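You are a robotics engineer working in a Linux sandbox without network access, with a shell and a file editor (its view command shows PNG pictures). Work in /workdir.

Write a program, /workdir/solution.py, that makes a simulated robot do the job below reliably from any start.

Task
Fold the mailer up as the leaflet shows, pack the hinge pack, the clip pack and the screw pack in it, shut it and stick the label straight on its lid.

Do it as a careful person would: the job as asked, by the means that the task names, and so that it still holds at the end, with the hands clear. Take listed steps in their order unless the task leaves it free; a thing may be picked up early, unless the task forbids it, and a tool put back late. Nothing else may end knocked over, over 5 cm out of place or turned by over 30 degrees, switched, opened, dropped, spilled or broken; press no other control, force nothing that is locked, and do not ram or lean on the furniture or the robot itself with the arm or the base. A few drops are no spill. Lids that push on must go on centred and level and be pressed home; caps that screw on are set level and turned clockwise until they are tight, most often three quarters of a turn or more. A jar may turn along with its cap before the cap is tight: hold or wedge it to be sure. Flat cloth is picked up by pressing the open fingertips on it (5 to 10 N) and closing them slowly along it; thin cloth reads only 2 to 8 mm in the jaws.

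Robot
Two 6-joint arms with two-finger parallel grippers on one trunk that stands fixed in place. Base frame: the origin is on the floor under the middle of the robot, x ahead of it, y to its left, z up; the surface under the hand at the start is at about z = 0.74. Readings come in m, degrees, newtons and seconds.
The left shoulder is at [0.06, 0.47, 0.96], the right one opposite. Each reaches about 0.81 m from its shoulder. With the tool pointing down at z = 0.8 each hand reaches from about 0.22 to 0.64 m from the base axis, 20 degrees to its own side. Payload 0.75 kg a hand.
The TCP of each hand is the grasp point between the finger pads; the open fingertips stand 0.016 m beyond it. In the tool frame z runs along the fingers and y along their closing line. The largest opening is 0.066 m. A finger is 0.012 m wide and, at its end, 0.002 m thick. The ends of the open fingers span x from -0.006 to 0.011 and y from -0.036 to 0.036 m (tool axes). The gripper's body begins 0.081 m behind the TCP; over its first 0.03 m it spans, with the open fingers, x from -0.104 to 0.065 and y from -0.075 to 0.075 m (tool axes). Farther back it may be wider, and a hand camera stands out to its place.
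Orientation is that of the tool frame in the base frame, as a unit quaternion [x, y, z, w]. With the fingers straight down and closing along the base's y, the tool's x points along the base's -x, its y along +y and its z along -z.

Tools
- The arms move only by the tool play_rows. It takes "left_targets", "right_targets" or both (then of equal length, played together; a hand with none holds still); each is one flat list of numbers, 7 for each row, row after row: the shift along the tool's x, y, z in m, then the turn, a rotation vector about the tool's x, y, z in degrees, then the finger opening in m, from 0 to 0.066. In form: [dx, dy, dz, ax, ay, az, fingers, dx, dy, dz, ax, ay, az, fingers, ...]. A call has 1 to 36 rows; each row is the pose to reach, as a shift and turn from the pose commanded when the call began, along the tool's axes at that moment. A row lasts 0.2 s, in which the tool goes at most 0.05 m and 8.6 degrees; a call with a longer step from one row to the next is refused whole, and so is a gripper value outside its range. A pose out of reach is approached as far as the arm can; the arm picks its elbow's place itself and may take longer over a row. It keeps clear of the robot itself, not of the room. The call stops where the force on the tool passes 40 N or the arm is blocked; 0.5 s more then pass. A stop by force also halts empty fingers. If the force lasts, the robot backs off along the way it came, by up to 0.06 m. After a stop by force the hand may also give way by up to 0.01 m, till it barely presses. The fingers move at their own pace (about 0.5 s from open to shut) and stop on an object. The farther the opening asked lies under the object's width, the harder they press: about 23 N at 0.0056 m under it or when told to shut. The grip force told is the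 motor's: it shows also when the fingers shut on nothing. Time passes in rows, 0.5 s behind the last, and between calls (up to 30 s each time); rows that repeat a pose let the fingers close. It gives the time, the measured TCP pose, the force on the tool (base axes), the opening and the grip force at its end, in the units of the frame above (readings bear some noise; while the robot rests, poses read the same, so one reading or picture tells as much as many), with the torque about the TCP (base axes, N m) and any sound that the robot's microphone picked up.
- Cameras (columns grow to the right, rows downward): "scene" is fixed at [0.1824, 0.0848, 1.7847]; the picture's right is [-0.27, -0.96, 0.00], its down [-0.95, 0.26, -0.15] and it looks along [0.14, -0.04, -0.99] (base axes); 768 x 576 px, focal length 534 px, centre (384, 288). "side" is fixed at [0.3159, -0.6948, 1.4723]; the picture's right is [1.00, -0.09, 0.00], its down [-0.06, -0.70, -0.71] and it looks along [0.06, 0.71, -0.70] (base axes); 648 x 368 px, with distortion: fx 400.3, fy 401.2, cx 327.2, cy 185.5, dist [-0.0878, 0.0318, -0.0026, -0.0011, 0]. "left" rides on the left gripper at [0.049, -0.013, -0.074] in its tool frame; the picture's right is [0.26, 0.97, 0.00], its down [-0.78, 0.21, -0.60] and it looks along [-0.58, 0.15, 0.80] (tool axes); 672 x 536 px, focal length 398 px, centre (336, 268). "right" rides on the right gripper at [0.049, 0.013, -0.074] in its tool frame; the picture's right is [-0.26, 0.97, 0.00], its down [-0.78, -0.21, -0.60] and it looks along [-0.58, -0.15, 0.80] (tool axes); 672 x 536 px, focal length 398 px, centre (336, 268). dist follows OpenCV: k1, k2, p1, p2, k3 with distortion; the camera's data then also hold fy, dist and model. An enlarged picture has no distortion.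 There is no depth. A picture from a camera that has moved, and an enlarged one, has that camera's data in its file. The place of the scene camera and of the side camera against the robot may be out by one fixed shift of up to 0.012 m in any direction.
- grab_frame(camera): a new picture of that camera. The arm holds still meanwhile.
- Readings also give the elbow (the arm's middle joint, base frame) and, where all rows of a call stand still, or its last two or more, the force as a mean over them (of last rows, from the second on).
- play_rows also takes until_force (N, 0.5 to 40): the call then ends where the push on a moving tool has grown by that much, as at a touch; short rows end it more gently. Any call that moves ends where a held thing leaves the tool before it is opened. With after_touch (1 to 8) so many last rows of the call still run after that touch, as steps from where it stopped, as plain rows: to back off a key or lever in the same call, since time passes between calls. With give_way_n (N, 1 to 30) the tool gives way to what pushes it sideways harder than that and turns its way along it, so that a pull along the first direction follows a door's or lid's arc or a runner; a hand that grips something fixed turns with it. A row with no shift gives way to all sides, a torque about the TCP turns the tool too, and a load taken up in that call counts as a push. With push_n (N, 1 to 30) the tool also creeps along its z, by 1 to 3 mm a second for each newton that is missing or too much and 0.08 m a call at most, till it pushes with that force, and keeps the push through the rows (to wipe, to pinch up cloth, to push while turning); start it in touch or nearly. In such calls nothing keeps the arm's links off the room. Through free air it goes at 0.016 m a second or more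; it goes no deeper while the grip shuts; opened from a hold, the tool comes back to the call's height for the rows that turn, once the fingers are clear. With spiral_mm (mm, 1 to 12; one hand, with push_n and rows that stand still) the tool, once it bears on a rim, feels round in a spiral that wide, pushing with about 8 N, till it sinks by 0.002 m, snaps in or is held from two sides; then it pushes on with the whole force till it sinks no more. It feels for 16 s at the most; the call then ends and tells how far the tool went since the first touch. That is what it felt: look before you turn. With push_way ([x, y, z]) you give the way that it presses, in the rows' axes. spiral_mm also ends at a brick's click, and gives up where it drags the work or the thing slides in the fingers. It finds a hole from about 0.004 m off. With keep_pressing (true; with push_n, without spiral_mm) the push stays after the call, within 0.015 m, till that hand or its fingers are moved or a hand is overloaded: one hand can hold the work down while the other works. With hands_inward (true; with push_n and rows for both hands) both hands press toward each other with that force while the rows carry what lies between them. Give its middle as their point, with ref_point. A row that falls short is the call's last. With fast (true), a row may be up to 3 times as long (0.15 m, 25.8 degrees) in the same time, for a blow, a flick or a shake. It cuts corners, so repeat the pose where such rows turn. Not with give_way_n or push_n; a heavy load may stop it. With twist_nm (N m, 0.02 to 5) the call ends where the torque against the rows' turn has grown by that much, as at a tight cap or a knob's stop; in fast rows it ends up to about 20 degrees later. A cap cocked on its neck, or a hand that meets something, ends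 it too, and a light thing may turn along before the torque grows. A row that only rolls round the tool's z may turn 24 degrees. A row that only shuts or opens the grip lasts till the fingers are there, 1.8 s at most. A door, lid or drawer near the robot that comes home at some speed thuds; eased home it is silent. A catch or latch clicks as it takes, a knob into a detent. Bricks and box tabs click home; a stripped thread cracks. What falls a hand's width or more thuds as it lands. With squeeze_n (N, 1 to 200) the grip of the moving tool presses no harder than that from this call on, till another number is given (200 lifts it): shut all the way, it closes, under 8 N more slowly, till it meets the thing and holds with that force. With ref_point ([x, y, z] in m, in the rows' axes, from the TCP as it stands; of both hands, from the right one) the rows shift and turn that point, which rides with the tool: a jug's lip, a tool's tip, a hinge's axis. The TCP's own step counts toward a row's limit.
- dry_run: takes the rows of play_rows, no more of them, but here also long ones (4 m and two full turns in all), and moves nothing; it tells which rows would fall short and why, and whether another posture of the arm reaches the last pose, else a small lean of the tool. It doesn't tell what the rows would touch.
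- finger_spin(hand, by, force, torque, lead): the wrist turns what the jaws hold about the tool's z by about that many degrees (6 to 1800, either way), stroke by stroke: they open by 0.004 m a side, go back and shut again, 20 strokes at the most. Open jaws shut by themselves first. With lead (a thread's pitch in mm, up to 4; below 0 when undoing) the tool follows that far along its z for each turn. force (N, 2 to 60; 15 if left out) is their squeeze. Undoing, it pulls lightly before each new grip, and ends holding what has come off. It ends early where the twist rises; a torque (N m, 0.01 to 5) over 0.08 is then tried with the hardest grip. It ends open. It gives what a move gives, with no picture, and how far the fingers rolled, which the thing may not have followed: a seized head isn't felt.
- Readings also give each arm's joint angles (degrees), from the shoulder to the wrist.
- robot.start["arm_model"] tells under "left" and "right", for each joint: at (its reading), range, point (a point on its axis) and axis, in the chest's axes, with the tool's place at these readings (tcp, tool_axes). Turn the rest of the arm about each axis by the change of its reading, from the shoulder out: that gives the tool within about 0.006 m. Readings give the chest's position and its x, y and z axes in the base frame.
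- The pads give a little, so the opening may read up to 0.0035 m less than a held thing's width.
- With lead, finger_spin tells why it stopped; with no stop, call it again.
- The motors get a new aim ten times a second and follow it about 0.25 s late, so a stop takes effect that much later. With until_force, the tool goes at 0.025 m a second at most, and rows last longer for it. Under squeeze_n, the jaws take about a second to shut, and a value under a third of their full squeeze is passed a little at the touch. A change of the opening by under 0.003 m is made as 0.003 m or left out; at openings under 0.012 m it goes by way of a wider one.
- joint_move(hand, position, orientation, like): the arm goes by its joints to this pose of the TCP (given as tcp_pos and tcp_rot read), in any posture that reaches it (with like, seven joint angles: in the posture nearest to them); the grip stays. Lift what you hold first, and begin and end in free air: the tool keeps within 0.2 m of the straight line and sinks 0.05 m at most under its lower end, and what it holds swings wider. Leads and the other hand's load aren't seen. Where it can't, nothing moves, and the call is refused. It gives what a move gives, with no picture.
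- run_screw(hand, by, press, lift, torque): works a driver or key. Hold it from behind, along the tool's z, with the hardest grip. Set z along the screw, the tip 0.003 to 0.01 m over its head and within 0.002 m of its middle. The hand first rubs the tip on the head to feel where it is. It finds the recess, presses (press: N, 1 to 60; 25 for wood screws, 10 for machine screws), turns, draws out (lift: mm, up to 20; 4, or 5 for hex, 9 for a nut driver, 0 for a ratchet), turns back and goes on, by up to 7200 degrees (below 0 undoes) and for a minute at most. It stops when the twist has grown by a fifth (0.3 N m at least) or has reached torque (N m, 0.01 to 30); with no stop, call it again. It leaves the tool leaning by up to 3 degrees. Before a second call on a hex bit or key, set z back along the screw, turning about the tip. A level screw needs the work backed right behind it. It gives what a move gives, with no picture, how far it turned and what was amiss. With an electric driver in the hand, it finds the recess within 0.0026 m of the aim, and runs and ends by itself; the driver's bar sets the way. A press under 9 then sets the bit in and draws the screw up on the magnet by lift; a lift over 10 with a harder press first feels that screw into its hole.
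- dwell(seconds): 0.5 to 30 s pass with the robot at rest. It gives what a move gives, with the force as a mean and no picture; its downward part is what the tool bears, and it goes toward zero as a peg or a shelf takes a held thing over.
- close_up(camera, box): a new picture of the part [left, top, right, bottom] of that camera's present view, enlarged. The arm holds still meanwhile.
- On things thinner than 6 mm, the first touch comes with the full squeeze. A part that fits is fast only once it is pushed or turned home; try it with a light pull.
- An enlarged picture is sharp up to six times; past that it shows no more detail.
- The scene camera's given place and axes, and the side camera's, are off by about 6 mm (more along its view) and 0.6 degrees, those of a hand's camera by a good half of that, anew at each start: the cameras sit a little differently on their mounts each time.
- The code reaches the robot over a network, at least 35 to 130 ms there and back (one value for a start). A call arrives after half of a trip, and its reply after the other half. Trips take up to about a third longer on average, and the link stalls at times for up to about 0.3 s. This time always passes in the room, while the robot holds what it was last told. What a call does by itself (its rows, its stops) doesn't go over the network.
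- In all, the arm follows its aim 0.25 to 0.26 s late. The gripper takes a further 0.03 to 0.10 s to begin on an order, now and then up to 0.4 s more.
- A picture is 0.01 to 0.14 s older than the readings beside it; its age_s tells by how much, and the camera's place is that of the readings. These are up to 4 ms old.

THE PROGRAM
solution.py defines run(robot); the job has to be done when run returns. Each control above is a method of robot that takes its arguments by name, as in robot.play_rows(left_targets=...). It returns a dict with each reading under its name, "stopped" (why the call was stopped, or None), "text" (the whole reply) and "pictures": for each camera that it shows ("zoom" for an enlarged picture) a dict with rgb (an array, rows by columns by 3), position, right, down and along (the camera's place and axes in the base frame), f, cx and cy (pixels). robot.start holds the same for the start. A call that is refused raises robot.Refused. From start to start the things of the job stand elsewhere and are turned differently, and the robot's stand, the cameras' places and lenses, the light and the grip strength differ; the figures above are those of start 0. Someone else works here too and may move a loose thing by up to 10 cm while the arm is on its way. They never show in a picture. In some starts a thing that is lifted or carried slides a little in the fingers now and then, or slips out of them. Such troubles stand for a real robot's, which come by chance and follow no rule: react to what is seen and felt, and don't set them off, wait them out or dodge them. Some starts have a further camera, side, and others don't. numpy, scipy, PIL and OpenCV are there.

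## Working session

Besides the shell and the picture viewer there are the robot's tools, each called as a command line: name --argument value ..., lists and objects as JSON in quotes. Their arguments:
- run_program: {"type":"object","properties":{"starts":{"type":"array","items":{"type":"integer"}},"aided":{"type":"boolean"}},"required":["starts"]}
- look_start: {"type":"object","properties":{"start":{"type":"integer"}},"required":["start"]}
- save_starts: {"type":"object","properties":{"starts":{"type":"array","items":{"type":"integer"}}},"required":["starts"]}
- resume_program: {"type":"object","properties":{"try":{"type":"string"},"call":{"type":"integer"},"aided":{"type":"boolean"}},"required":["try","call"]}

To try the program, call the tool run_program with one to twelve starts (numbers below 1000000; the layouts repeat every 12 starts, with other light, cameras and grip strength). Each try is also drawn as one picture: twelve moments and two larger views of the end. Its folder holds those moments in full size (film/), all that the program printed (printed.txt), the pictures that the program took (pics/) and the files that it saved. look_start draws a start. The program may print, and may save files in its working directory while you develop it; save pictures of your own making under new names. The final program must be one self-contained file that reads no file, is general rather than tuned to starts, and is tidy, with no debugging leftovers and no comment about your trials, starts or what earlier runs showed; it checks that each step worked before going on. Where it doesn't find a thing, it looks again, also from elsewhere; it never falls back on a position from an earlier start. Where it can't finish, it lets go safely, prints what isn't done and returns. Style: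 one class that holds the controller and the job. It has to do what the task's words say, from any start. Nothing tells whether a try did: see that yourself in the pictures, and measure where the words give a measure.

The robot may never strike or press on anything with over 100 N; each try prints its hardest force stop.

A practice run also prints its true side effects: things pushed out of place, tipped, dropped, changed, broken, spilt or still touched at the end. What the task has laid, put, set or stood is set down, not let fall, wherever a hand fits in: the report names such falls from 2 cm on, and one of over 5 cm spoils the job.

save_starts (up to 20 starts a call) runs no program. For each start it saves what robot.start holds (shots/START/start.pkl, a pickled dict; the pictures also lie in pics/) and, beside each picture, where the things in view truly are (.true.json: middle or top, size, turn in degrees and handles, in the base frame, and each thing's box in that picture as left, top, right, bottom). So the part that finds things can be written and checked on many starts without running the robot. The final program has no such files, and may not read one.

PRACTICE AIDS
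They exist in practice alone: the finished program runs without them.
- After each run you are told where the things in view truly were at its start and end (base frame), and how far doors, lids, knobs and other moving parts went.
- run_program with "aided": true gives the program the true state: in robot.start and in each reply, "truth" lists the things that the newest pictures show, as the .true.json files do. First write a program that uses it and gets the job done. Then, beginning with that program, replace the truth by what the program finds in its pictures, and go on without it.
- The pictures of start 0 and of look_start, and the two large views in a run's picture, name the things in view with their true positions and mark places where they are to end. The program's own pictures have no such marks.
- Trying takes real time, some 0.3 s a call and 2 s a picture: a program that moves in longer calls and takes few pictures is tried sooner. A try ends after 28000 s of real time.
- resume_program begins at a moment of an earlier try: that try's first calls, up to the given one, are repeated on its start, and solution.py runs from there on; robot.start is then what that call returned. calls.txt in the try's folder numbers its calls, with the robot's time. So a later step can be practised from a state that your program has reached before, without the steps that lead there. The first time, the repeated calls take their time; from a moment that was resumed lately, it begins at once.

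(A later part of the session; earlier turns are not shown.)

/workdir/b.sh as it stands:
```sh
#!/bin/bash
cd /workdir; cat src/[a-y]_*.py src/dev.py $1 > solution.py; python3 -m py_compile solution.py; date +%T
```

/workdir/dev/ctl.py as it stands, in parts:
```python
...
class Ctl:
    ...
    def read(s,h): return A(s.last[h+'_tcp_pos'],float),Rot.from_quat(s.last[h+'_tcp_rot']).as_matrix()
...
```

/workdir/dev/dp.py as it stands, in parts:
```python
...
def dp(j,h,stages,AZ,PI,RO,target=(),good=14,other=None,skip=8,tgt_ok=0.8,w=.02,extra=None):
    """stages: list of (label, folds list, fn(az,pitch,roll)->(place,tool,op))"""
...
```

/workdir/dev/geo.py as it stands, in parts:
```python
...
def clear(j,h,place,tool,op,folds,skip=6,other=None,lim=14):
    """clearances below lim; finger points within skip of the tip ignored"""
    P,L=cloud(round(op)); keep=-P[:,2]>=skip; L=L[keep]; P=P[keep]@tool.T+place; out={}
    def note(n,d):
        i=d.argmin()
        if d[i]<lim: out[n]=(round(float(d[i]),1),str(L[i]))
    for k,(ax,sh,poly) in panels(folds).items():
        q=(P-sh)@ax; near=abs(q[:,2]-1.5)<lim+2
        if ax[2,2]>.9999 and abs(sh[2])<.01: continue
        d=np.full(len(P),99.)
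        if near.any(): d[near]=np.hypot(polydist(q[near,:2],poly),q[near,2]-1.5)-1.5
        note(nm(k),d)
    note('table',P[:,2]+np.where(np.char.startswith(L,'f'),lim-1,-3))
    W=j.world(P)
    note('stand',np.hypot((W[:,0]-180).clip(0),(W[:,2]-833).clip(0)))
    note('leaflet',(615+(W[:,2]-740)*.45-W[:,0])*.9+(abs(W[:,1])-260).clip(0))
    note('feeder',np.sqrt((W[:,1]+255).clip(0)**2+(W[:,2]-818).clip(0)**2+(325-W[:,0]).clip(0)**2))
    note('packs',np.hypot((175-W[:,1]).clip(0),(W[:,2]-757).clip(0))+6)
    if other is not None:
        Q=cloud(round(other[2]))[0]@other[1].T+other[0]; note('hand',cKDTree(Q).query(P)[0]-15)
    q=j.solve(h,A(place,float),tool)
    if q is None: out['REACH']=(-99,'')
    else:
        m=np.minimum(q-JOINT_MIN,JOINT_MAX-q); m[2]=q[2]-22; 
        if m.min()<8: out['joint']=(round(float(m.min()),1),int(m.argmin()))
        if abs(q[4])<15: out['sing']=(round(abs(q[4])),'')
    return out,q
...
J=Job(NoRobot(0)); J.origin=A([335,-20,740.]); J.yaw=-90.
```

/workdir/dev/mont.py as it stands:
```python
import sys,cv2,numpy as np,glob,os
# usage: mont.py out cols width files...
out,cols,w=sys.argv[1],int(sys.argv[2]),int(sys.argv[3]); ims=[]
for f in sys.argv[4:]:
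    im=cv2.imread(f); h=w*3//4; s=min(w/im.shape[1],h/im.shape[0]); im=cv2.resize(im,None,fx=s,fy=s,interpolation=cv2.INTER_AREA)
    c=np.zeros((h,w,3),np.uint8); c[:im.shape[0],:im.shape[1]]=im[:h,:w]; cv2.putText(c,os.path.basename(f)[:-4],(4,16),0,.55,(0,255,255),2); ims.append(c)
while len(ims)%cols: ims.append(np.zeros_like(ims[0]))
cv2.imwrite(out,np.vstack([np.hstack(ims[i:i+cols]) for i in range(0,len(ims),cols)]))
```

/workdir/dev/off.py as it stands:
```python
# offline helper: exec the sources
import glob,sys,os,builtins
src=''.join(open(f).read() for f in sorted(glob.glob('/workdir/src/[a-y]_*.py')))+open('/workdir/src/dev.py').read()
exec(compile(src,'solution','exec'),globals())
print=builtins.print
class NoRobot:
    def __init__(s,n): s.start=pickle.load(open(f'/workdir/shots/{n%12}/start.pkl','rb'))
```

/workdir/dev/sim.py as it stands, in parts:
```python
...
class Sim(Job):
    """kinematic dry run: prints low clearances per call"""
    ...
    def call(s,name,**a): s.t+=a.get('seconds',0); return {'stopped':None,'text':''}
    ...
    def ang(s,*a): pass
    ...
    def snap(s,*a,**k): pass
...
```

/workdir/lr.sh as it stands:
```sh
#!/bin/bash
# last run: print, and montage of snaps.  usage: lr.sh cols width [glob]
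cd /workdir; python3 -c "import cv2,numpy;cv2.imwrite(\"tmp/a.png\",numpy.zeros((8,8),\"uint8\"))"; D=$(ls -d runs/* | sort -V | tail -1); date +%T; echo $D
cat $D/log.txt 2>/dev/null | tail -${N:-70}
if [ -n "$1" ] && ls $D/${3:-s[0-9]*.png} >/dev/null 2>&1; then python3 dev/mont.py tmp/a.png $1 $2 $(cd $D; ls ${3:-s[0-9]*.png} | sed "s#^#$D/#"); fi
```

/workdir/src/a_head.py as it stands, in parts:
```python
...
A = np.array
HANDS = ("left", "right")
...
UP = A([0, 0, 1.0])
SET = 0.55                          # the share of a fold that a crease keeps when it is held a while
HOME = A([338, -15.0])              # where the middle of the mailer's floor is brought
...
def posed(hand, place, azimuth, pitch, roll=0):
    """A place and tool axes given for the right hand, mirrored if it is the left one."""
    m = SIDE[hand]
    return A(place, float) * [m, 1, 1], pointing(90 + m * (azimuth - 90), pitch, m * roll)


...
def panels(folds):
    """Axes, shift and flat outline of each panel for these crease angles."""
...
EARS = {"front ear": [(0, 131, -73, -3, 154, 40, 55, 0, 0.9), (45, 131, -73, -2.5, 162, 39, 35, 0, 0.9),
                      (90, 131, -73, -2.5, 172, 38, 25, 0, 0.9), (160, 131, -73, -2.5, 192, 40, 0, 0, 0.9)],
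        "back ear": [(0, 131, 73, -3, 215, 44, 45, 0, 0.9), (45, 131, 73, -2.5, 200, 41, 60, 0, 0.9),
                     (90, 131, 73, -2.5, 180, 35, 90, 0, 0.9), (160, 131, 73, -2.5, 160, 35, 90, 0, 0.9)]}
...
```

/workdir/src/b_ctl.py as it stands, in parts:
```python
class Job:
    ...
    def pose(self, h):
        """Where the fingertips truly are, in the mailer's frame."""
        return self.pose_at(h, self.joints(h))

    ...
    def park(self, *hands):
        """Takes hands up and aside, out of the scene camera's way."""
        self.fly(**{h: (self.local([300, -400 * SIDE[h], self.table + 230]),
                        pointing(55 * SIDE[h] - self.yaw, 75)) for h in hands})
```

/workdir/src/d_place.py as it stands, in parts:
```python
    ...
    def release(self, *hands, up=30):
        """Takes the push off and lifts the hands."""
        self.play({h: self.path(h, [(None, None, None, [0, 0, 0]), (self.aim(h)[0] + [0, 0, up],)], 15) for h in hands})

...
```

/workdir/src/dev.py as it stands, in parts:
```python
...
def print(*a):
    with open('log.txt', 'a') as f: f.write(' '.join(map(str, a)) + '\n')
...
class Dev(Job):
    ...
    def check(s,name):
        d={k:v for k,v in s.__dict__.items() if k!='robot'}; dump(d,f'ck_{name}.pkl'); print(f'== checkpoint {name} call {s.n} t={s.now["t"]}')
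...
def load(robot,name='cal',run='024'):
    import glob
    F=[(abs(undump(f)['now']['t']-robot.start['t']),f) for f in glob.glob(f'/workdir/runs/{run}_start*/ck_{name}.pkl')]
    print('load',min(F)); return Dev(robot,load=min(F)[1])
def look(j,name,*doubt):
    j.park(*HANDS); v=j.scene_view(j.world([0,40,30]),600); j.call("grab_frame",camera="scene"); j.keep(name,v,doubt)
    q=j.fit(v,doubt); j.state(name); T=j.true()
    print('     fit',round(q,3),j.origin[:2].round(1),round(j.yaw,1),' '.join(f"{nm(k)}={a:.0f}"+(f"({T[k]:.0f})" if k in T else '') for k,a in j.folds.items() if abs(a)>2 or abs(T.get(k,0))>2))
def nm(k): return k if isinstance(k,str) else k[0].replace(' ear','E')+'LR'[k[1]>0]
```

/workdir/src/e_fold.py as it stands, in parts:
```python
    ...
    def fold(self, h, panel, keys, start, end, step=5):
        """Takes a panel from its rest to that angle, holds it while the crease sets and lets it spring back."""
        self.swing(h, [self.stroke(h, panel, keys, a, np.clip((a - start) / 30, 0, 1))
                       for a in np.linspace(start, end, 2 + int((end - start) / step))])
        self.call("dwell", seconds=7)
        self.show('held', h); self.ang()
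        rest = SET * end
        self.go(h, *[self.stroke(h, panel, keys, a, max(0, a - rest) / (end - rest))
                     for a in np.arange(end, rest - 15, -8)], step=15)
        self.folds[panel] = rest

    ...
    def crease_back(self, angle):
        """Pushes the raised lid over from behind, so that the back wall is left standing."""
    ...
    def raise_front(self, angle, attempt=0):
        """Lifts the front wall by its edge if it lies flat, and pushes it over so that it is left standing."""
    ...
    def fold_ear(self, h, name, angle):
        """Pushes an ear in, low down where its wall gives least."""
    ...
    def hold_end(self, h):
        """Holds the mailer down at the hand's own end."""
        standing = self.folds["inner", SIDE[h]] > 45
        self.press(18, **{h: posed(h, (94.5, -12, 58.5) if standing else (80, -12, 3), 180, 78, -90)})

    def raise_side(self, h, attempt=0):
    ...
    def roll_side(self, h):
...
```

resume_program --try "050_start4" --call 284 --aided true

```text
start 4: the program ran to its end; ended at 498 s after 48 calls; force stops 0; side effects: pk mailer is still touched; picture: runs/052_start4/film.png
truly, at the start (base frame, m): mailer middle [0.445, 0.052, 0.741], turned 132.0 degrees; hinge pack middle [0.326, 0.297, 0.748], turned 48.0 degrees; mailer inside top [0.442, 0.049, 0.743], turned 132.0 degrees; clip pack middle [0.466, 0.257, 0.748], turned -32.0 degrees; screw pack middle [0.52, 0.369, 0.748], turned -151.0 degrees; label middle [0.499, -0.4, 0.815], turned -89.0 degrees; mailer right inner wall middle [0.32, 0.191, 0.741], turned to 0.0 degrees (shut 90.0, open 0.0); mailer right wall top middle [0.34, 0.169, 0.741], turned to 0.0 degrees (shut 90.0, open 0.0); mailer lid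 middle [0.324, -0.056, 0.741], turned to -0.0 degrees (shut 90.0, open 0.0); mailer right outer wall middle [0.361, 0.146, 0.741], turned to -0.0 degrees (shut 90.0, open 0.0); mailer back wall middle [0.384, -0.002, 0.741], turned to -0.0 degrees (shut 90.0, open 0.0); mailer right front ear middle [0.425, 0.194, 0.741], turned to -0.0 degrees (shut 90.0, open 0.0); mailer left lid wing middle [0.395, -0.136, 0.741], turned to 0.0 degrees (shut 90.0, open 0.0); mailer tuck flap middle [0.268, -0.107, 0.741], turned to -0.0 degrees (shut 90.0, open 0.0); mailer left back ear middle [0.464, -0.09, 0.741], turned to 0.0 degrees (shut 90.0, open 0.0); mailer right lid wing middle [0.252, 0.023, 0.741], turned to 0.0 degrees (shut 90.0, open 0.0)
truly, at the end (base frame, m): mailer middle [0.383, -0.01, 0.741], turned -90.0 degrees; hinge pack middle [0.326, 0.297, 0.748], turned 48.0 degrees; mailer inside top [0.387, -0.01, 0.743], turned -90.0 degrees; clip pack middle [0.466, 0.257, 0.748], turned -32.0 degrees; screw pack middle [0.52, 0.369, 0.748], turned -151.0 degrees; label middle [0.499, -0.4, 0.815], turned -89.0 degrees; mailer front wall middle [0.329, -0.01, 0.769], turned to 89.8 degrees (shut 90.0, open 0.0); mailer right outer wall middle [0.383, -0.136, 0.742], turned to 0.0 degrees (shut 90.0, open 0.0); mailer right back ear middle [0.443, -0.128, 0.767], turned to -1.2 degrees (shut 90.0, open 0.0); mailer right wall top middle [0.383, -0.167, 0.742], turned to 0.1 degrees (shut 90.0, open 0.0); mailer right front ear middle [0.32, -0.127, 0.768], turned to -22.0 degrees (shut 90.0, open 0.0); mailer back wall middle [0.443, -0.01, 0.769], turned to 77.7 degrees (shut 90.0, open 0.0); mailer right inner wall middle [0.383, -0.197, 0.742], turned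 to 0.0 degrees (shut 90.0, open 0.0); mailer right lid wing middle [0.46, -0.117, 0.848], turned to 0.1 degrees (shut 90.0, open 0.0); mailer lid middle [0.46, -0.01, 0.847], turned to 0.8 degrees (shut 90.0, open 0.0); mailer left front ear middle [0.32, 0.107, 0.768], turned to -22.0 degrees (shut 90.0, open 0.0)
truly, parts that move: mailer right inner wall turns from 90 (shut) to 0 (open) degrees: 0 at the start, 0 to 0 on the way, 0 at the end; mailer right wall top turns from 90 (shut) to 0 (open) degrees: 0 at the start, 0 to 0.1 on the way, 0.1 at the end; mailer lid turns from 90 (shut) to 0 (open) degrees: -0 at the start, -0 to 0.8 on the way, 0.8 at the end; mailer right outer wall turns from 90 (shut) to 0 (open) degrees: -0 at the start, -0 to -0 on the way, 0 at the end; mailer back wall turns from 90 (shut) to 0 (open) degrees: -0 at the start, -0 to 78.1 on the way, 77.7 at the end; mailer right front ear turns from 90 (shut) to 0 (open) degrees: -0 at the start, -44.5 to 0.6 on the way, -22 at the end; mailer left lid wing turns from 90 (shut) to 0 (open) degrees: 0 at the start, 0 to 12.7 on the way, 12.6 at the end; mailer tuck flap turns from 90 (shut) to 0 (open) degrees: -0 at the start, -0 to 0.1 on the way, 0.1 at the end
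```

```bash
cd /workdir && N=120 ./lr.sh 2 600
```

```text
08:39:23
runs/052_start4
load (0.10000000000002274, '/workdir/runs/050_start4/ck_front.pkl')
  ## 140 at once box [-6.  2.  1.] 0 tilt 0  bw=78 fw=140 Lfe=-9 lid=1 Rbe=-1 Rfe=-9
  ## held 7 box [-5.  2.  1.] 0 tilt 0  bw=78 fw=141 Lfe=-14 lid=1 Rbe=-1 Rfe=-14
 t=413.1 l p=[18.   7.6 41.4] err=[-4.9  2.2  0.1] rot=[ 0.2  0.9 -0.2] op=65.9
  ## rest box [-5.  2.  1.] 0 tilt 0  bw=78 fw=84 Lfe=-1 lid=1 Rbe=-1 Rfe=-1
  ## rest box [-5.  2.  1.] 0 tilt 0  bw=78 fw=84 Lfe=-1 lid=1 Rbe=-1 Rfe=-1
  more -1.9 -0.3
  more -2.6 -0.8
  more -2.8 -1.3
  more -2.8 -1.7
  more -2.9 -2.2
  ## 140 at once box [-5.  2.  1.] 0 tilt 0  bw=78 fw=142 Lfe=-17 lid=1 Rbe=-1 Rfe=-17
  ## held 28 box [-5.  2.  1.] 0 tilt 0  bw=78 fw=142 Lfe=-17 lid=1 Rbe=-1 Rfe=-17
 t=456.4 l p=[18.   9.  41.8] err=[-4.8  3.6  0.5] rot=[0.3 0.6 0.4] op=65.5
  ## rest box [-5.  2.  1.] 0 tilt 0  bw=78 fw=85 Lfe=-6 lid=1 Rbe=-1 Rfe=-6
  ## rest box [-5.  2.  1.] 0 tilt 0  bw=78 fw=85 Lfe=-6 lid=1 Rbe=-1 Rfe=-6
  ## 146 at once box [-5.  2.  1.] 0 tilt 0  bw=78 fw=144 Lfe=-19 lid=1 Rbe=-1 Rfe=-19
  ## held 7 box [-5.  2.  1.] 0 tilt 0  bw=78 fw=146 Lfe=-28 lid=1 Rbe=-1 Rfe=-28
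 t=473.9 l p=[18.4 10.7 39.8] err=[-4.3  2.9  1. ] rot=[0.2 0.6 0.1] op=65.9
  ## rest box [-5.  2.  1.] 0 tilt 0  bw=78 fw=87 Lfe=-12 lid=1 Rbe=-1 Rfe=-12
  ## rest box [-5.  2.  1.] 0 tilt 0  bw=78 fw=87 Lfe=-12 lid=1 Rbe=-1 Rfe=-12
  ## 151 at once box [-4.  2.  1.] 0 tilt 0  bw=78 fw=147 Lfe=-27 lid=1 Rbe=-1 Rfe=-27
  ## held 7 box [-4.  2.  1.] 0 tilt 0  bw=78 fw=151 Lfe=-44 lid=1 Rbe=-1 Rfe=-44
 t=491.3 l p=[18.  13.5 36.7] err=[-4.7  3.9  0.1] rot=[0.  0.8 0.2] op=65.7
  ## rest box [-4.  2.  1.] 0 tilt 0  bw=78 fw=90 Lfe=-22 lid=1 Rbe=-1 Rfe=-22
  ## rest box [-4.  2.  1.] 0 tilt 0  bw=78 fw=90 Lfe=-22 lid=1 Rbe=-1 Rfe=-22
Traceback (most recent call last):
  File "solution.py", line 1057, in run
    try: main(robot)
         ~~~~^^^^^^^
  File "solution.py", line 1093, in main
    s.swing(h, [s.stroke(h,'front',FRONT, a, np.clip((a - start) / 50, 0, 1)) for a in np.linspace(start, end, 14)])
    ~~~~~~~^^^^^^^^^^^^^^^^^^^^^^^^^^^^^^^^^^^^^^^^^^^^^^^^^^^^^^^^^^^^^^^^^^^^^^^^^^^^^^^^^^^^^^^^^^^^^^^^^^^^^^^^^
  File "solution.py", line 833, in swing
    self.go(h, *stops, step=10)
    ~~~~~~~^^^^^^^^^^^^^^^^^^^^
  File "solution.py", line 432, in go
    plans, other = {h: self.path(h, stops, step, swing)}, OTHER[h]
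                       ~~~~~~~~~^^^^^^^^^^^^^^^^^^^^^^^
  File "solution.py", line 388, in path
    raise Trouble(f"the {h} hand cannot reach {np.round(self.world(place))}")
<run_path>.Trouble: the left hand cannot reach [391. -36. 774.]
```

```bash
cd /workdir && sed -i 's/^SET = 0.55 /SET = 0.6  /' src/a_head.py && python3 - <<'EOF'
p='src/e_fold.py'; s=open(p).read()
s=s.replace('''        self.call("dwell", seconds=7)
''','''        self.call("dwell", seconds=14)
''')
open(p,'w').write(s)
EOF
cat > tmp/s2.py <<'EOF'
exec(open('/workdir/dev/sim.py').read())
s=Sim(380,{'back':78,('wing',-1):13}); s.crease_back(143); print('--'); s.park(*HANDS); s.raise_front(142); print('--'); s.park(*HANDS)
s.hold_end('right')
for n in EARS: s.fold_ear('left',n,146)
EOF
python3 tmp/s2.py
cat > dev/e18.py <<'EOF'
def main(robot):
    j=load(robot,'brought','044')
    j.crease_back(143); look(j,'back','back')
    j.raise_front(142); look(j,'front','front'); j.check('front')
    j.hold_end('right')
    j.fold_ear('left','front ear',146); j.ang('front ear')
    play=j.play
    def spy(plans,*a,**k):
        n=max(map(len,plans.values()))
        for i in range(0,n,4):
            play({h:p[i:i+4] or p[-1:] for h,p in plans.items()},*a,**k); j.ang(str(j.pose('left')[0].round()))
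    j.play=spy
    j.fold_ear('left','back ear',146); del j.play
    j.release('right',up=80)
    look(j,'ears',('front ear',-1),('back ear',-1)); j.check('ears')
    j.hold_end('right')
    j.raise_side('left'); j.snap('rest'); j.check('raised'); j.trace=1
    j.roll_side('left'); j.trace=0
    j.release('right',up=80); j.folds.update({(k,-1):90 for k in('outer','top','inner')})
    look(j,'side'); j.check('left')
EOF
./b.sh dev/e18.py
```

```text
fly<press:734<crease_back:913 r:feeder=2.4(f-30,9/10) [ 36.  24. 112.   7.  40. 121.]
press:735<crease_back:913<<module>:2 r:feeder=2.5(f+69,2/2) [ 36.  28. 112.   8.  37. 120.]
press:737<crease_back:913<<module>:2 r:feeder=0.0(f-75,1/7) [ 36.  29. 112.   8.  36. 120.]
go<crease_back:917<<module>:2 r:feeder=0.0(f-75,1/4) l:wingL=8.1(f-15,4/4) [ 23.  56.  69.  83.  82. -94.] [ 36.  29. 112.   8.  36. 120.]
go<swing:833<fold:854 l:wingL=-1.5(f-18,4/31) r:feeder=0.0(f-75,1/31) l:lid=-0.4(f+15,6/31) [  38.   32.  105.   68.   51. -123.] [ 36.  29. 112.   8.  36. 120.]
go<fold:859<fold:17 r:feeder=0.0(f-75,1/19) l:wingL=-1.5(f+54,13/19) l:lid=-0.4(f+15,16/19) [ 23.  56.  69.  83.  82. -94.] [ 36.  29. 112.   8.  36. 120.]
go<back_off:894<crease_back:919 r:feeder=0.0(f-75,1/4) [ 15.  55.  68.  79.  88. -94.] [ 36.  29. 112.   8.  36. 120.]
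release:747<crease_back:920<<module>:2 r:feeder=0.0(f-75,1/8) [ 36.  24. 112.   7.  40. 121.]
--
fly<park:462<<module>:2 r:feeder=2.4(f-30,1/10) [  7. -26. 131.  12.  66. -52.] [  7. -26. 131.  12.  66. -52.]
fly<press:734<raise_front:924 r:lid=4.3(rail,7/7) r:wingR=3.8(rail,7/7) [ 35.  36. 108.  85.  32. -30.]
press:735<raise_front:924<<module>:2 r:lid=3.0(rail,2/2) r:wingR=2.0(rail,2/2) [ 35.  39. 107.  90.  32. -36.]
press:737<raise_front:924<<module>:2 r:lid=2.5(rail,1/7) r:wingR=1.5(rail,1/7) [ 35.  41. 107.  91.  32. -37.]
fly<crank:867<raise_front:926 l:tuck=2.6(f-69,8/11) l:hand=13.7(f-69,10/11) [ 70.  58.  48. -11.  71. 164.]
go<crank:869<raise_front:926 r:lid=2.5(rail,1/2) r:wingR=1.5(rail,1/2) l:hand=12.8(f-63,2/2) r:hand=12.8(cam,2/2) [ 70.  60.  49. -11.  68. 164.] [ 35.  41. 107.  91.  32. -37.]
go<crank:871<raise_front:926 l:hand=11.7(f-72,3/4) r:lid=2.5(rail,1/4) r:wingR=1.5(rail,1/4) r:hand=11.7(cam,3/4) [ 70.  60.  48. -11.  68. 164.] [ 35.  41. 107.  91.  32. -37.]
go<crank:873<raise_front:926 l:hand=7.8(cam,4/4) r:lid=2.5(rail,1/4) r:wingR=1.5(rail,1/4) r:hand=7.8(cam,4/4) [ 69.  61.  47. -11.  68. 163.] [ 35.  41. 107.  91.  32. -37.]
go<crank:874<raise_front:926 l:hand=7.8(cam,1/2) r:lid=2.5(rail,1/2) r:wingR=1.5(rail,1/2) r:hand=7.8(cam,1/2) [ 69.  61.  47. -11.  68. 163.] [ 35.  41. 107.  91.  32. -37.]
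go<crank:875<raise_front:926 l:hand=7.8(cam,1/2) r:lid=2.5(rail,1/2) r:wingR=1.5(rail,1/2) r:hand=7.8(cam,1/2) [ 69.  61.  47. -11.  68. 163.] [ 35.  41. 107.  91.  32. -37.]
go<crank:883<raise_front:926 l:hand=1.7(f-75,18/18) r:lid=2.5(rail,1/18) r:wingR=1.5(rail,1/18) r:hand=1.7(rail,18/18) [ 68.  60.  42. -11.  74. 161.] [ 35.  41. 107.  91.  32. -37.]
crank 6.5 0.0 0.0 [0. 0. 0.] False
go<crank:886<raise_front:926 l:hand=1.7(f-75,1/4) r:lid=2.5(rail,1/4) r:wingR=1.5(rail,1/4) r:hand=1.7(rail,1/4) [ 70.  57.  48. -11.  72. 163.] [ 35.  41. 107.  91.  32. -37.]
go<raise_front:932<<module>:2 r:lid=2.5(rail,1/3) r:wingR=1.5(rail,1/3) [ 67.  47.  76.  -7.  45. 161.] [ 35.  41. 107.  91.  32. -37.]
go<raise_front:934<<module>:2 l:front=-1.2(f+18,3/3) r:lid=2.5(rail,1/3) r:wingR=1.5(rail,1/3) [ 65.  48.  74.  -7.  46. 159.] [ 35.  41. 107.  91.  32. -37.]
go<swing:833<fold:854 r:lid=2.5(rail,1/25) r:wingR=1.5(rail,1/25) l:hand=4.7(cam,25/25) r:hand=4.7(rail,25/25) l:joint=4(5,25/25) [ 63.  48.  71. -25.  43. 171.] [ 35.  41. 107.  91.  32. -37.]
go<fold:859<fold:17 l:hand=4.7(cam,1/9) l:joint=4(5,1/9) r:lid=2.5(rail,1/9) r:wingR=1.5(rail,1/9) r:hand=4.7(rail,1/9) [ 62.  47.  68.  -6.  51. 156.] [ 35.  41. 107.  91.  32. -37.]
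go<raise_front:936<<module>:2 r:lid=2.5(rail,1/2) r:frontER=7.0(cam,1/2) r:wingR=1.5(rail,1/2) [ 63.  43.  67.  -6.  57. 155.] [ 35.  41. 107.  91.  32. -37.]
release:747<raise_front:937<<module>:2 r:lid=2.5(rail,1/7) r:frontER=7.0(cam,1/7) r:wingR=1.5(rail,1/7) [ 35.  39. 107.  89.  32. -35.]
go<raise_front:938<<module>:2 r:wingR=7.4(rail,1/4) [ 31.  22. 115.  73.  36. -20.]
--
fly<park:462<<module>:2 l:tuck=5.0(f-57,2/10) [  7. -26. 131.  12.  66. -52.] [  7. -26. 131.  12.  66. -52.]
fly<press:734<hold_end:967 r:wingR=-1.4(cam,7/8) r:lid=8.9(cam,8/8) [  47.   34.   95.   12.   42. -141.]
press:735<hold_end:967<<module>:3 r:lid=7.3(cam,2/2) r:wingR=6.7(cam,2/2) [  47.   37.   95.   13.   40. -142.]
press:737<hold_end:967<<module>:3 r:lid=6.7(cam,1/6) r:wingR=6.2(cam,1/6) [  47.   38.   95.   13.   39. -143.]
go<fold_ear:949<<module>:4 r:lid=6.7(cam,1/5) r:wingR=6.2(cam,1/5) l:frontEL=5.4(f+15,5/5) [  49.   30.  136.  161.   37. -119.] [  47.   38.   95.   13.   39. -143.]
go<swing:833<fold:854 r:lid=6.7(cam,1/22) r:wingR=6.2(cam,1/22) l:wingL=-0.9(rail,22/22) [  39.   40.  107.   89.   41. -130.] [  47.   38.   95.   13.   39. -143.]
go<fold:859<fold:17 l:wingL=-0.9(rail,1/10) r:lid=6.7(cam,1/10) r:wingR=6.2(cam,1/10) [  39.   34.  122.  121.   36. -126.] [  47.   38.   95.   13.   39. -143.]
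go<fold_ear:952<<module>:4 r:lid=6.7(cam,1/4) r:wingR=6.2(cam,1/4) [  25.   19.  134.  101.   40. -116.] [  47.   38.   95.   13.   39. -143.]
go<fold_ear:949<<module>:4 r:lid=6.7(cam,1/5) r:wingR=6.2(cam,1/5) l:backEL=8.3(f-18,5/5) [ 26.  56.  68.  48.  73. -76.] [  47.   38.   95.   13.   39. -143.]
go<swing:833<fold:854 r:lid=6.7(cam,1/27) r:wingR=6.2(cam,1/27) l:wingL=-0.0(rail,27/27) l:packs=6.0(rail,20/27) [ 39.  41. 109. 122.  34. -59.] [  47.   38.   95.   13.   39. -143.]
go<fold:859<fold:17 l:wingL=-0.0(rail,1/12) l:packs=6.0(rail,1/12) r:lid=6.7(cam,1/12) r:wingR=6.2(cam,1/12) [ 29.  43. 102.  82.  48. -55.] [  47.   38.   95.   13.   39. -143.]
go<fold_ear:952<<module>:4 r:lid=6.7(cam,1/4) r:wingR=6.2(cam,1/4) [ 18.  30. 113.  72.  55. -54.] [  47.   38.   95.   13.   39. -143.]
08:40:08
```

```bash
cd /workdir && cat dev/dp.py; python3 - <<'EOF'
import json,glob
for n in range(12):
    T={}
    for f in glob.glob(f'/workdir/shots/{n}/pics/*.true.json')+glob.glob(f'/workdir/shots/{n}/*.true.json'):
        d=json.load(open(f)); d=d if isinstance(d,list) else d.get('things',d)
        for t in d: T[t['name']]=t
    print(n,' | '.join(f"{k.split()[0] if k!='label feeder' else 'feeder'} {round(t['centre'][0]*1000)},{round(t['centre'][1]*1000)} {t.get('yaw')}" for k,t in sorted(T.items()) if not k.startswith('mailer')))
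print(T['label'],T.get('label feeder'))
EOF
```

```text
exec(open('/workdir/dev/geo.py').read())
import itertools
def branches(j,h,p,t):
    q=j.solve(h,p,t); return [] if q is None else [q]
def dp(j,h,stages,AZ,PI,RO,target=(),good=14,other=None,skip=8,tgt_ok=0.8,w=.02,extra=None):
    """stages: list of (label, folds list, fn(az,pitch,roll)->(place,tool,op))"""
    layers=[]
    for lab,FF,fn in stages:
        L=[]
        for apr in itertools.product(AZ,PI,RO):
            p,t,op=fn(*apr); Q=[q for q in branches(j,h,p,t) if abs(q[4])>24 and (np.minimum(q-JOINT_MIN,JOINT_MAX-q)>6).all() and q[2]>30]
            if not Q: continue
            cost=extra(lab,*apr) if extra else 0; worst=None
            for F in FF:
                c,_=clear(j,h,p,t,op,F,skip=skip,lim=good+6,other=other); c.pop('sing',0); c.pop('joint',0)
                for k,v in c.items():
                    x=8*max(0,tgt_ok-v[0]) if k in target else max(0,good+(6 if k in('stand','feeder','leaflet') else 0)-v[0])**2/10
                    cost+=x/len(FF)
                if cost>60: break
            else:
                for q in Q: L.append((cost+max(0,35-abs(q[4]))*.2,apr,q,c))
        if not L: print('no pose for',lab); return
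        layers.append(L)
    best=A([n[0] for n in layers[0]]); back=[]
    for a,b in zip(layers,layers[1:]):
        qa,qb=A([n[2] for n in a]),A([n[2] for n in b]); d=abs(qa[:,None]-qb[None])
        T=best[:,None]+w*(d**2).sum(2)/10+1e3*(qa[:,None,4]*qb[None,:,4]<0)
        back.append(T.argmin(0)); best=T.min(0)+[n[0] for n in b]
    i=best.argmin(); print('cost',best[i].round(1)); path=[i]
    for bk in back[::-1]: path.append(bk[path[-1]])
    for (lab,*_),L,i in zip(stages,layers,path[::-1]): print('  ',lab,L[i][1],round(L[i][0],1),L[i][2].round(),L[i][3])
0 clip 572,273 -105.0 | hinge 272,342 -142.0 | label 462,-352 -79.0 | screw 392,307 17.0
1 clip 409,444 17.0 | hinge 285,295 98.0 | label 438,-335 -117.0 | screw 445,286 161.0
2 clip 495,289 142.0 | hinge 578,421 56.0 | label 368,-345 -82.0 | screw 389,270 108.0
3 clip 365,407 64.0 | hinge 638,410 112.0 | label 515,-350 -95.0 | screw 530,456 45.0
4 clip 466,257 -32.0 | hinge 326,297 48.0 | label 499,-400 -89.0 | screw 520,369 -151.0
5 clip 490,266 -87.0 | hinge 348,477 92.0 | label 528,-341 -76.0 | screw 505,356 -62.0
6 clip 611,440 -79.0 | hinge 343,304 1.0 | label 460,-365 -56.0 | screw 447,422 -105.0
7 clip 441,270 37.0 | hinge 525,358 7.0 | label 457,-408 -115.0 | screw 287,274 -92.0
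8 clip 505,281 -174.0 | hinge 403,446 23.0 | label 396,-329 -90.0 | screw 555,214 92.0
9 clip 352,274 154.0 | hinge 574,249 100.0 | label 536,-411 -113.0 | screw 239,280 -44.0
10 clip 342,339 -58.0 | hinge 450,251 -151.0 | label 432,-352 -99.0 | screw 627,353 -71.0
11 clip 309,279 -5.0 | hinge 405,233 148.0 | label 455,-428 -66.0 | screw 574,427 124.0
{'name': 'label', 'centre': [0.455, -0.428, 0.815], 'size': [0.06, 0.085, 0.0], 'yaw': -66.0, 'tilt': 0, 'foot_top_z': [0.814, 0.816]} None
```

```bash
cd /workdir && cat > tmp/s3.py <<'EOF'
exec(open('/workdir/dev/dp.py').read())
name=sys.argv[1]+' ear'; h='left'; m=-1
J.origin=A([380,-15,740.])
sg=-1 if name[0]=='f' else 1
base={'front':87,'back':88,('wing',-1):14}
if name[0]=='b': base['front ear',-1]=88
def mk(a):
    F={**base,(name,m):a}
    def fn(az,pt,ro):
        p,t=posed(h,(131,sg*75,-2.5),az,pt,ro); ax,sh,_=panels(F)[name,m]
        return ax@p+sh,t,0
    return (a,[F],fn)
AZ=range(130,225,10); PI=range(20,70,6); RO=[-135,-90,-45,0,22,45,67,90,112,135]
dp(J,h,[mk(a) for a in (-12,45,90,120,150)],AZ,PI,RO,target=(nm((name,m)),),good=13,skip=8)
EOF
(time python3 tmp/s3.py front > tmp/o1) 2>&1 | grep real & python3 tmp/s3.py back > tmp/o2; wait; cat tmp/o1 tmp/o2
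```

```text
real	0m20.346s
cost 23.0
   -12 (170, 38, 90) 12.5 [ 40.  32. 132. 129.  41. -74.] {'frontEL': (-0.7, 'f+9'), 'table': (18.7, 'rail'), 'packs': (10.7, 'rail')}
   45 (160, 38, 90) 0.0 [ 41.  32. 129. 140.  37. -75.] {'frontEL': (1.9, 'f-9'), 'packs': (12.5, 'rail')}
   90 (170, 38, 90) 0.0 [ 39.  35. 120. 118.  36. -62.] {'frontEL': (4.8, 'f-9'), 'packs': (13.2, 'rail')}
   120 (180, 38, 90) 0.2 [ 38.  38. 113. 101.  39. -52.] {'frontEL': (2.4, 'f-9'), 'wingL': (11.5, 'd405'), 'packs': (13.0, 'rail')}
   150 (190, 38, 112) 5.4 [ 38.  41. 106.  88.  44. -24.] {'front': (10.4, 'f+30'), 'frontEL': (1.4, 'f-9'), 'backEL': (13.6, 'd405'), 'wingL': (11.1, 'd405'), 'table': (14.4, 'rail'), 'packs': (6.4, 'rail')}
cost 28.2
   -12 (200, 38, 90) 10.8 [ 24.  51.  83.  63.  62. -36.] {'backEL': (-0.5, 'f-18'), 'table': (18.9, 'rail'), 'packs': (10.9, 'rail')}
   45 (190, 38, 90) 0.1 [ 27.  43. 100.  76.  51. -42.] {'backEL': (1.3, 'f-9'), 'wingL': (18.3, 'rail'), 'packs': (12.1, 'rail')}
   90 (180, 38, 67) 1.8 [ 32.  40. 107.  92.  42. -70.] {'frontEL': (17.0, 'f-9'), 'backEL': (4.3, 'f-9'), 'wingL': (9.2, 'f-78'), 'packs': (11.2, 'rail')}
   120 (170, 38, 67) 2.4 [ 37.  39. 109. 108.  34. -74.] {'frontEL': (10.7, 'f-30'), 'backEL': (2.7, 'f-9'), 'wingL': (9.3, 'f-78'), 'packs': (11.1, 'rail')}
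   150 (160, 38, 67) 7.9 [ 41.  40. 109. 125.  28. -80.] {'front': (17.0, 'cam'), 'back': (11.5, 'f+27'), 'lid': (15.4, 'f-36'), 'frontEL': (14.6, 'f+48'), 'backEL': (1.0, 'f-9'), 'wingL': (5.3, 'f-78'), 'table': (18.7, 'rail'), 'packs': (11.3, 'rail')}
```

```bash
cd /workdir && sed -i "s/note('packs',np.hypot((175-W\[:,1\]).clip(0),(W\[:,2\]-757).clip(0))+6)/note('packs',np.hypot((175-W[:,1]).clip(0),(W[:,2]-757).clip(0))+2)/" dev/geo.py && cat > tmp/s3.py <<'EOF'
exec(open('/workdir/dev/dp.py').read())
name=sys.argv[1]+' ear'; h='left'; m=-1
J.origin=A([380,-15,740.])
sg=-1 if name[0]=='f' else 1
base={'front':87,'back':87,('wing',-1):14}
if name[0]=='b': base['front ear',-1]=88
for w in (76,82):
  def mk(a):
    F={**base,(name,m):a}
    def fn(az,pt,ro):
        p,t=posed(h,(133,sg*w,-2.5),az,pt,ro); ax,sh,_=panels(F)[name,m]
        return ax@p+sh,t,0
    return (a,[F],fn)
  AZ=range(140,221,8); PI=range(24,60,5); RO=[-20,0,20,40,60,80,100,120,140]
  dp(J,h,[mk(a) for a in (-12,45,90,120,147)],AZ,PI,RO,target=(nm((name,m)),),good=13,skip=8)
EOF
(time python3 tmp/s3.py front > tmp/o1) 2>&1 | grep real & python3 tmp/s3.py back > tmp/o2; wait; cat tmp/o1 tmp/o2
```

```text
real	0m37.618s
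cost 22.2
   -12 (180, 44, 120) 16.0 [ 38.  30. 126. 103.  36. -28.] {'frontEL': (-1.2, 'f-15'), 'packs': (15.3, 'rail')}
   45 (172, 44, 120) 0.6 [ 37.  31. 123. 108.  32. -25.] {'frontEL': (0.9, 'f-9'), 'packs': (17.2, 'rail')}
   90 (180, 44, 100) 0.0 [ 37.  35. 113.  90.  35. -33.] {'frontEL': (4.2, 'f-9')}
   120 (180, 44, 100) 0.8 [ 40.  36. 110.  90.  34. -30.] {'frontEL': (1.4, 'f-9'), 'wingL': (10.7, 'd405')}
   147 (188, 44, 120) 2.3 [ 40.  38. 106.  81.  38.  -7.] {'front': (9.7, 'f+33'), 'lid': (18.4, 'rail'), 'frontEL': (1.2, 'f+9'), 'wingL': (9.5, 'rail'), 'packs': (17.2, 'rail')}
cost 22.2
   -12 (180, 39, 120) 16.0 [ 36.  31. 128. 108.  41. -34.] {'frontEL': (-1.1, 'f-12'), 'packs': (10.1, 'rail')}
   45 (172, 39, 120) 0.1 [ 36.  32. 125. 114.  38. -32.] {'frontEL': (1.4, 'f-9'), 'packs': (12.0, 'rail')}
   90 (172, 39, 120) 0.0 [ 38.  34. 119. 111.  35. -27.] {'frontEL': (3.8, 'f-9'), 'packs': (12.7, 'rail')}
   120 (180, 44, 100) 1.1 [ 40.  35. 111.  89.  34. -29.] {'frontEL': (1.4, 'f-9'), 'wingL': (10.2, 'd405')}
   147 (188, 44, 120) 2.2 [ 40.  37. 106.  80.  38.  -5.] {'front': (9.7, 'f+33'), 'frontEL': (1.2, 'f+9'), 'wingL': (9.7, 'd405')}
cost 22.8
   -12 (204, 44, 100) 5.6 [ 25.  50.  80.  54.  63. -21.] {'backEL': (0.1, 'f+9'), 'packs': (17.0, 'rail')}
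   45 (196, 39, 80) 1.0 [ 27.  45.  95.  69.  55. -50.] {'backEL': (2.1, 'f-9'), 'wingL': (15.4, 'rail'), 'packs': (9.9, 'rail')}
   90 (180, 39, 60) 0.0 [ 33.  40. 107.  90.  41. -75.] {'frontEL': (15.6, 'f-9'), 'backEL': (3.8, 'f-9'), 'wingL': (13.9, 'f-78'), 'packs': (12.6, 'rail')}
   120 (164, 39, 80) 3.0 [ 39.  38. 112. 118.  30. -65.] {'frontEL': (9.4, 'f-30'), 'backEL': (3.5, 'f-9'), 'wingL': (12.3, 'f-78'), 'packs': (10.5, 'rail')}
   147 (156, 39, 80) 4.7 [ 43.  38. 110. 133.  25. -71.] {'front': (13.5, 'cam'), 'back': (17.5, 'f-30'), 'lid': (17.5, 'f-39'), 'frontEL': (8.9, 'f+48'), 'backEL': (1.3, 'f-9'), 'wingL': (9.9, 'f-78'), 'packs': (14.3, 'rail')}
cost 19.2
   -12 (204, 49, 100) 4.8 [ 27.  48.  80.  49.  61. -15.] {'backEL': (0.2, 'f+9')}
   45 (188, 39, 100) 0.0 [ 27.  41. 102.  77.  49. -31.] {'backEL': (0.8, 'f-9'), 'packs': (13.9, 'rail')}
   90 (172, 39, 80) 0.7 [ 35.  37. 112. 102.  36. -59.] {'frontEL': (15.4, 'f-12'), 'backEL': (5.5, 'f-9'), 'wingL': (10.3, 'f-72'), 'packs': (16.6, 'rail')}
   120 (164, 39, 80) 1.7 [ 39.  37. 112. 117.  30. -63.] {'frontEL': (11.1, 'f+27'), 'backEL': (3.5, 'f-9'), 'wingL': (11.3, 'f-78'), 'packs': (16.4, 'rail')}
   147 (156, 39, 80) 3.8 [ 43.  38. 111. 132.  24. -70.] {'front': (17.1, 'cam'), 'back': (17.5, 'f-24'), 'lid': (17.5, 'f-39'), 'frontEL': (10.6, 'f+42'), 'backEL': (1.3, 'f-9'), 'wingL': (9.8, 'f-78')}
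```

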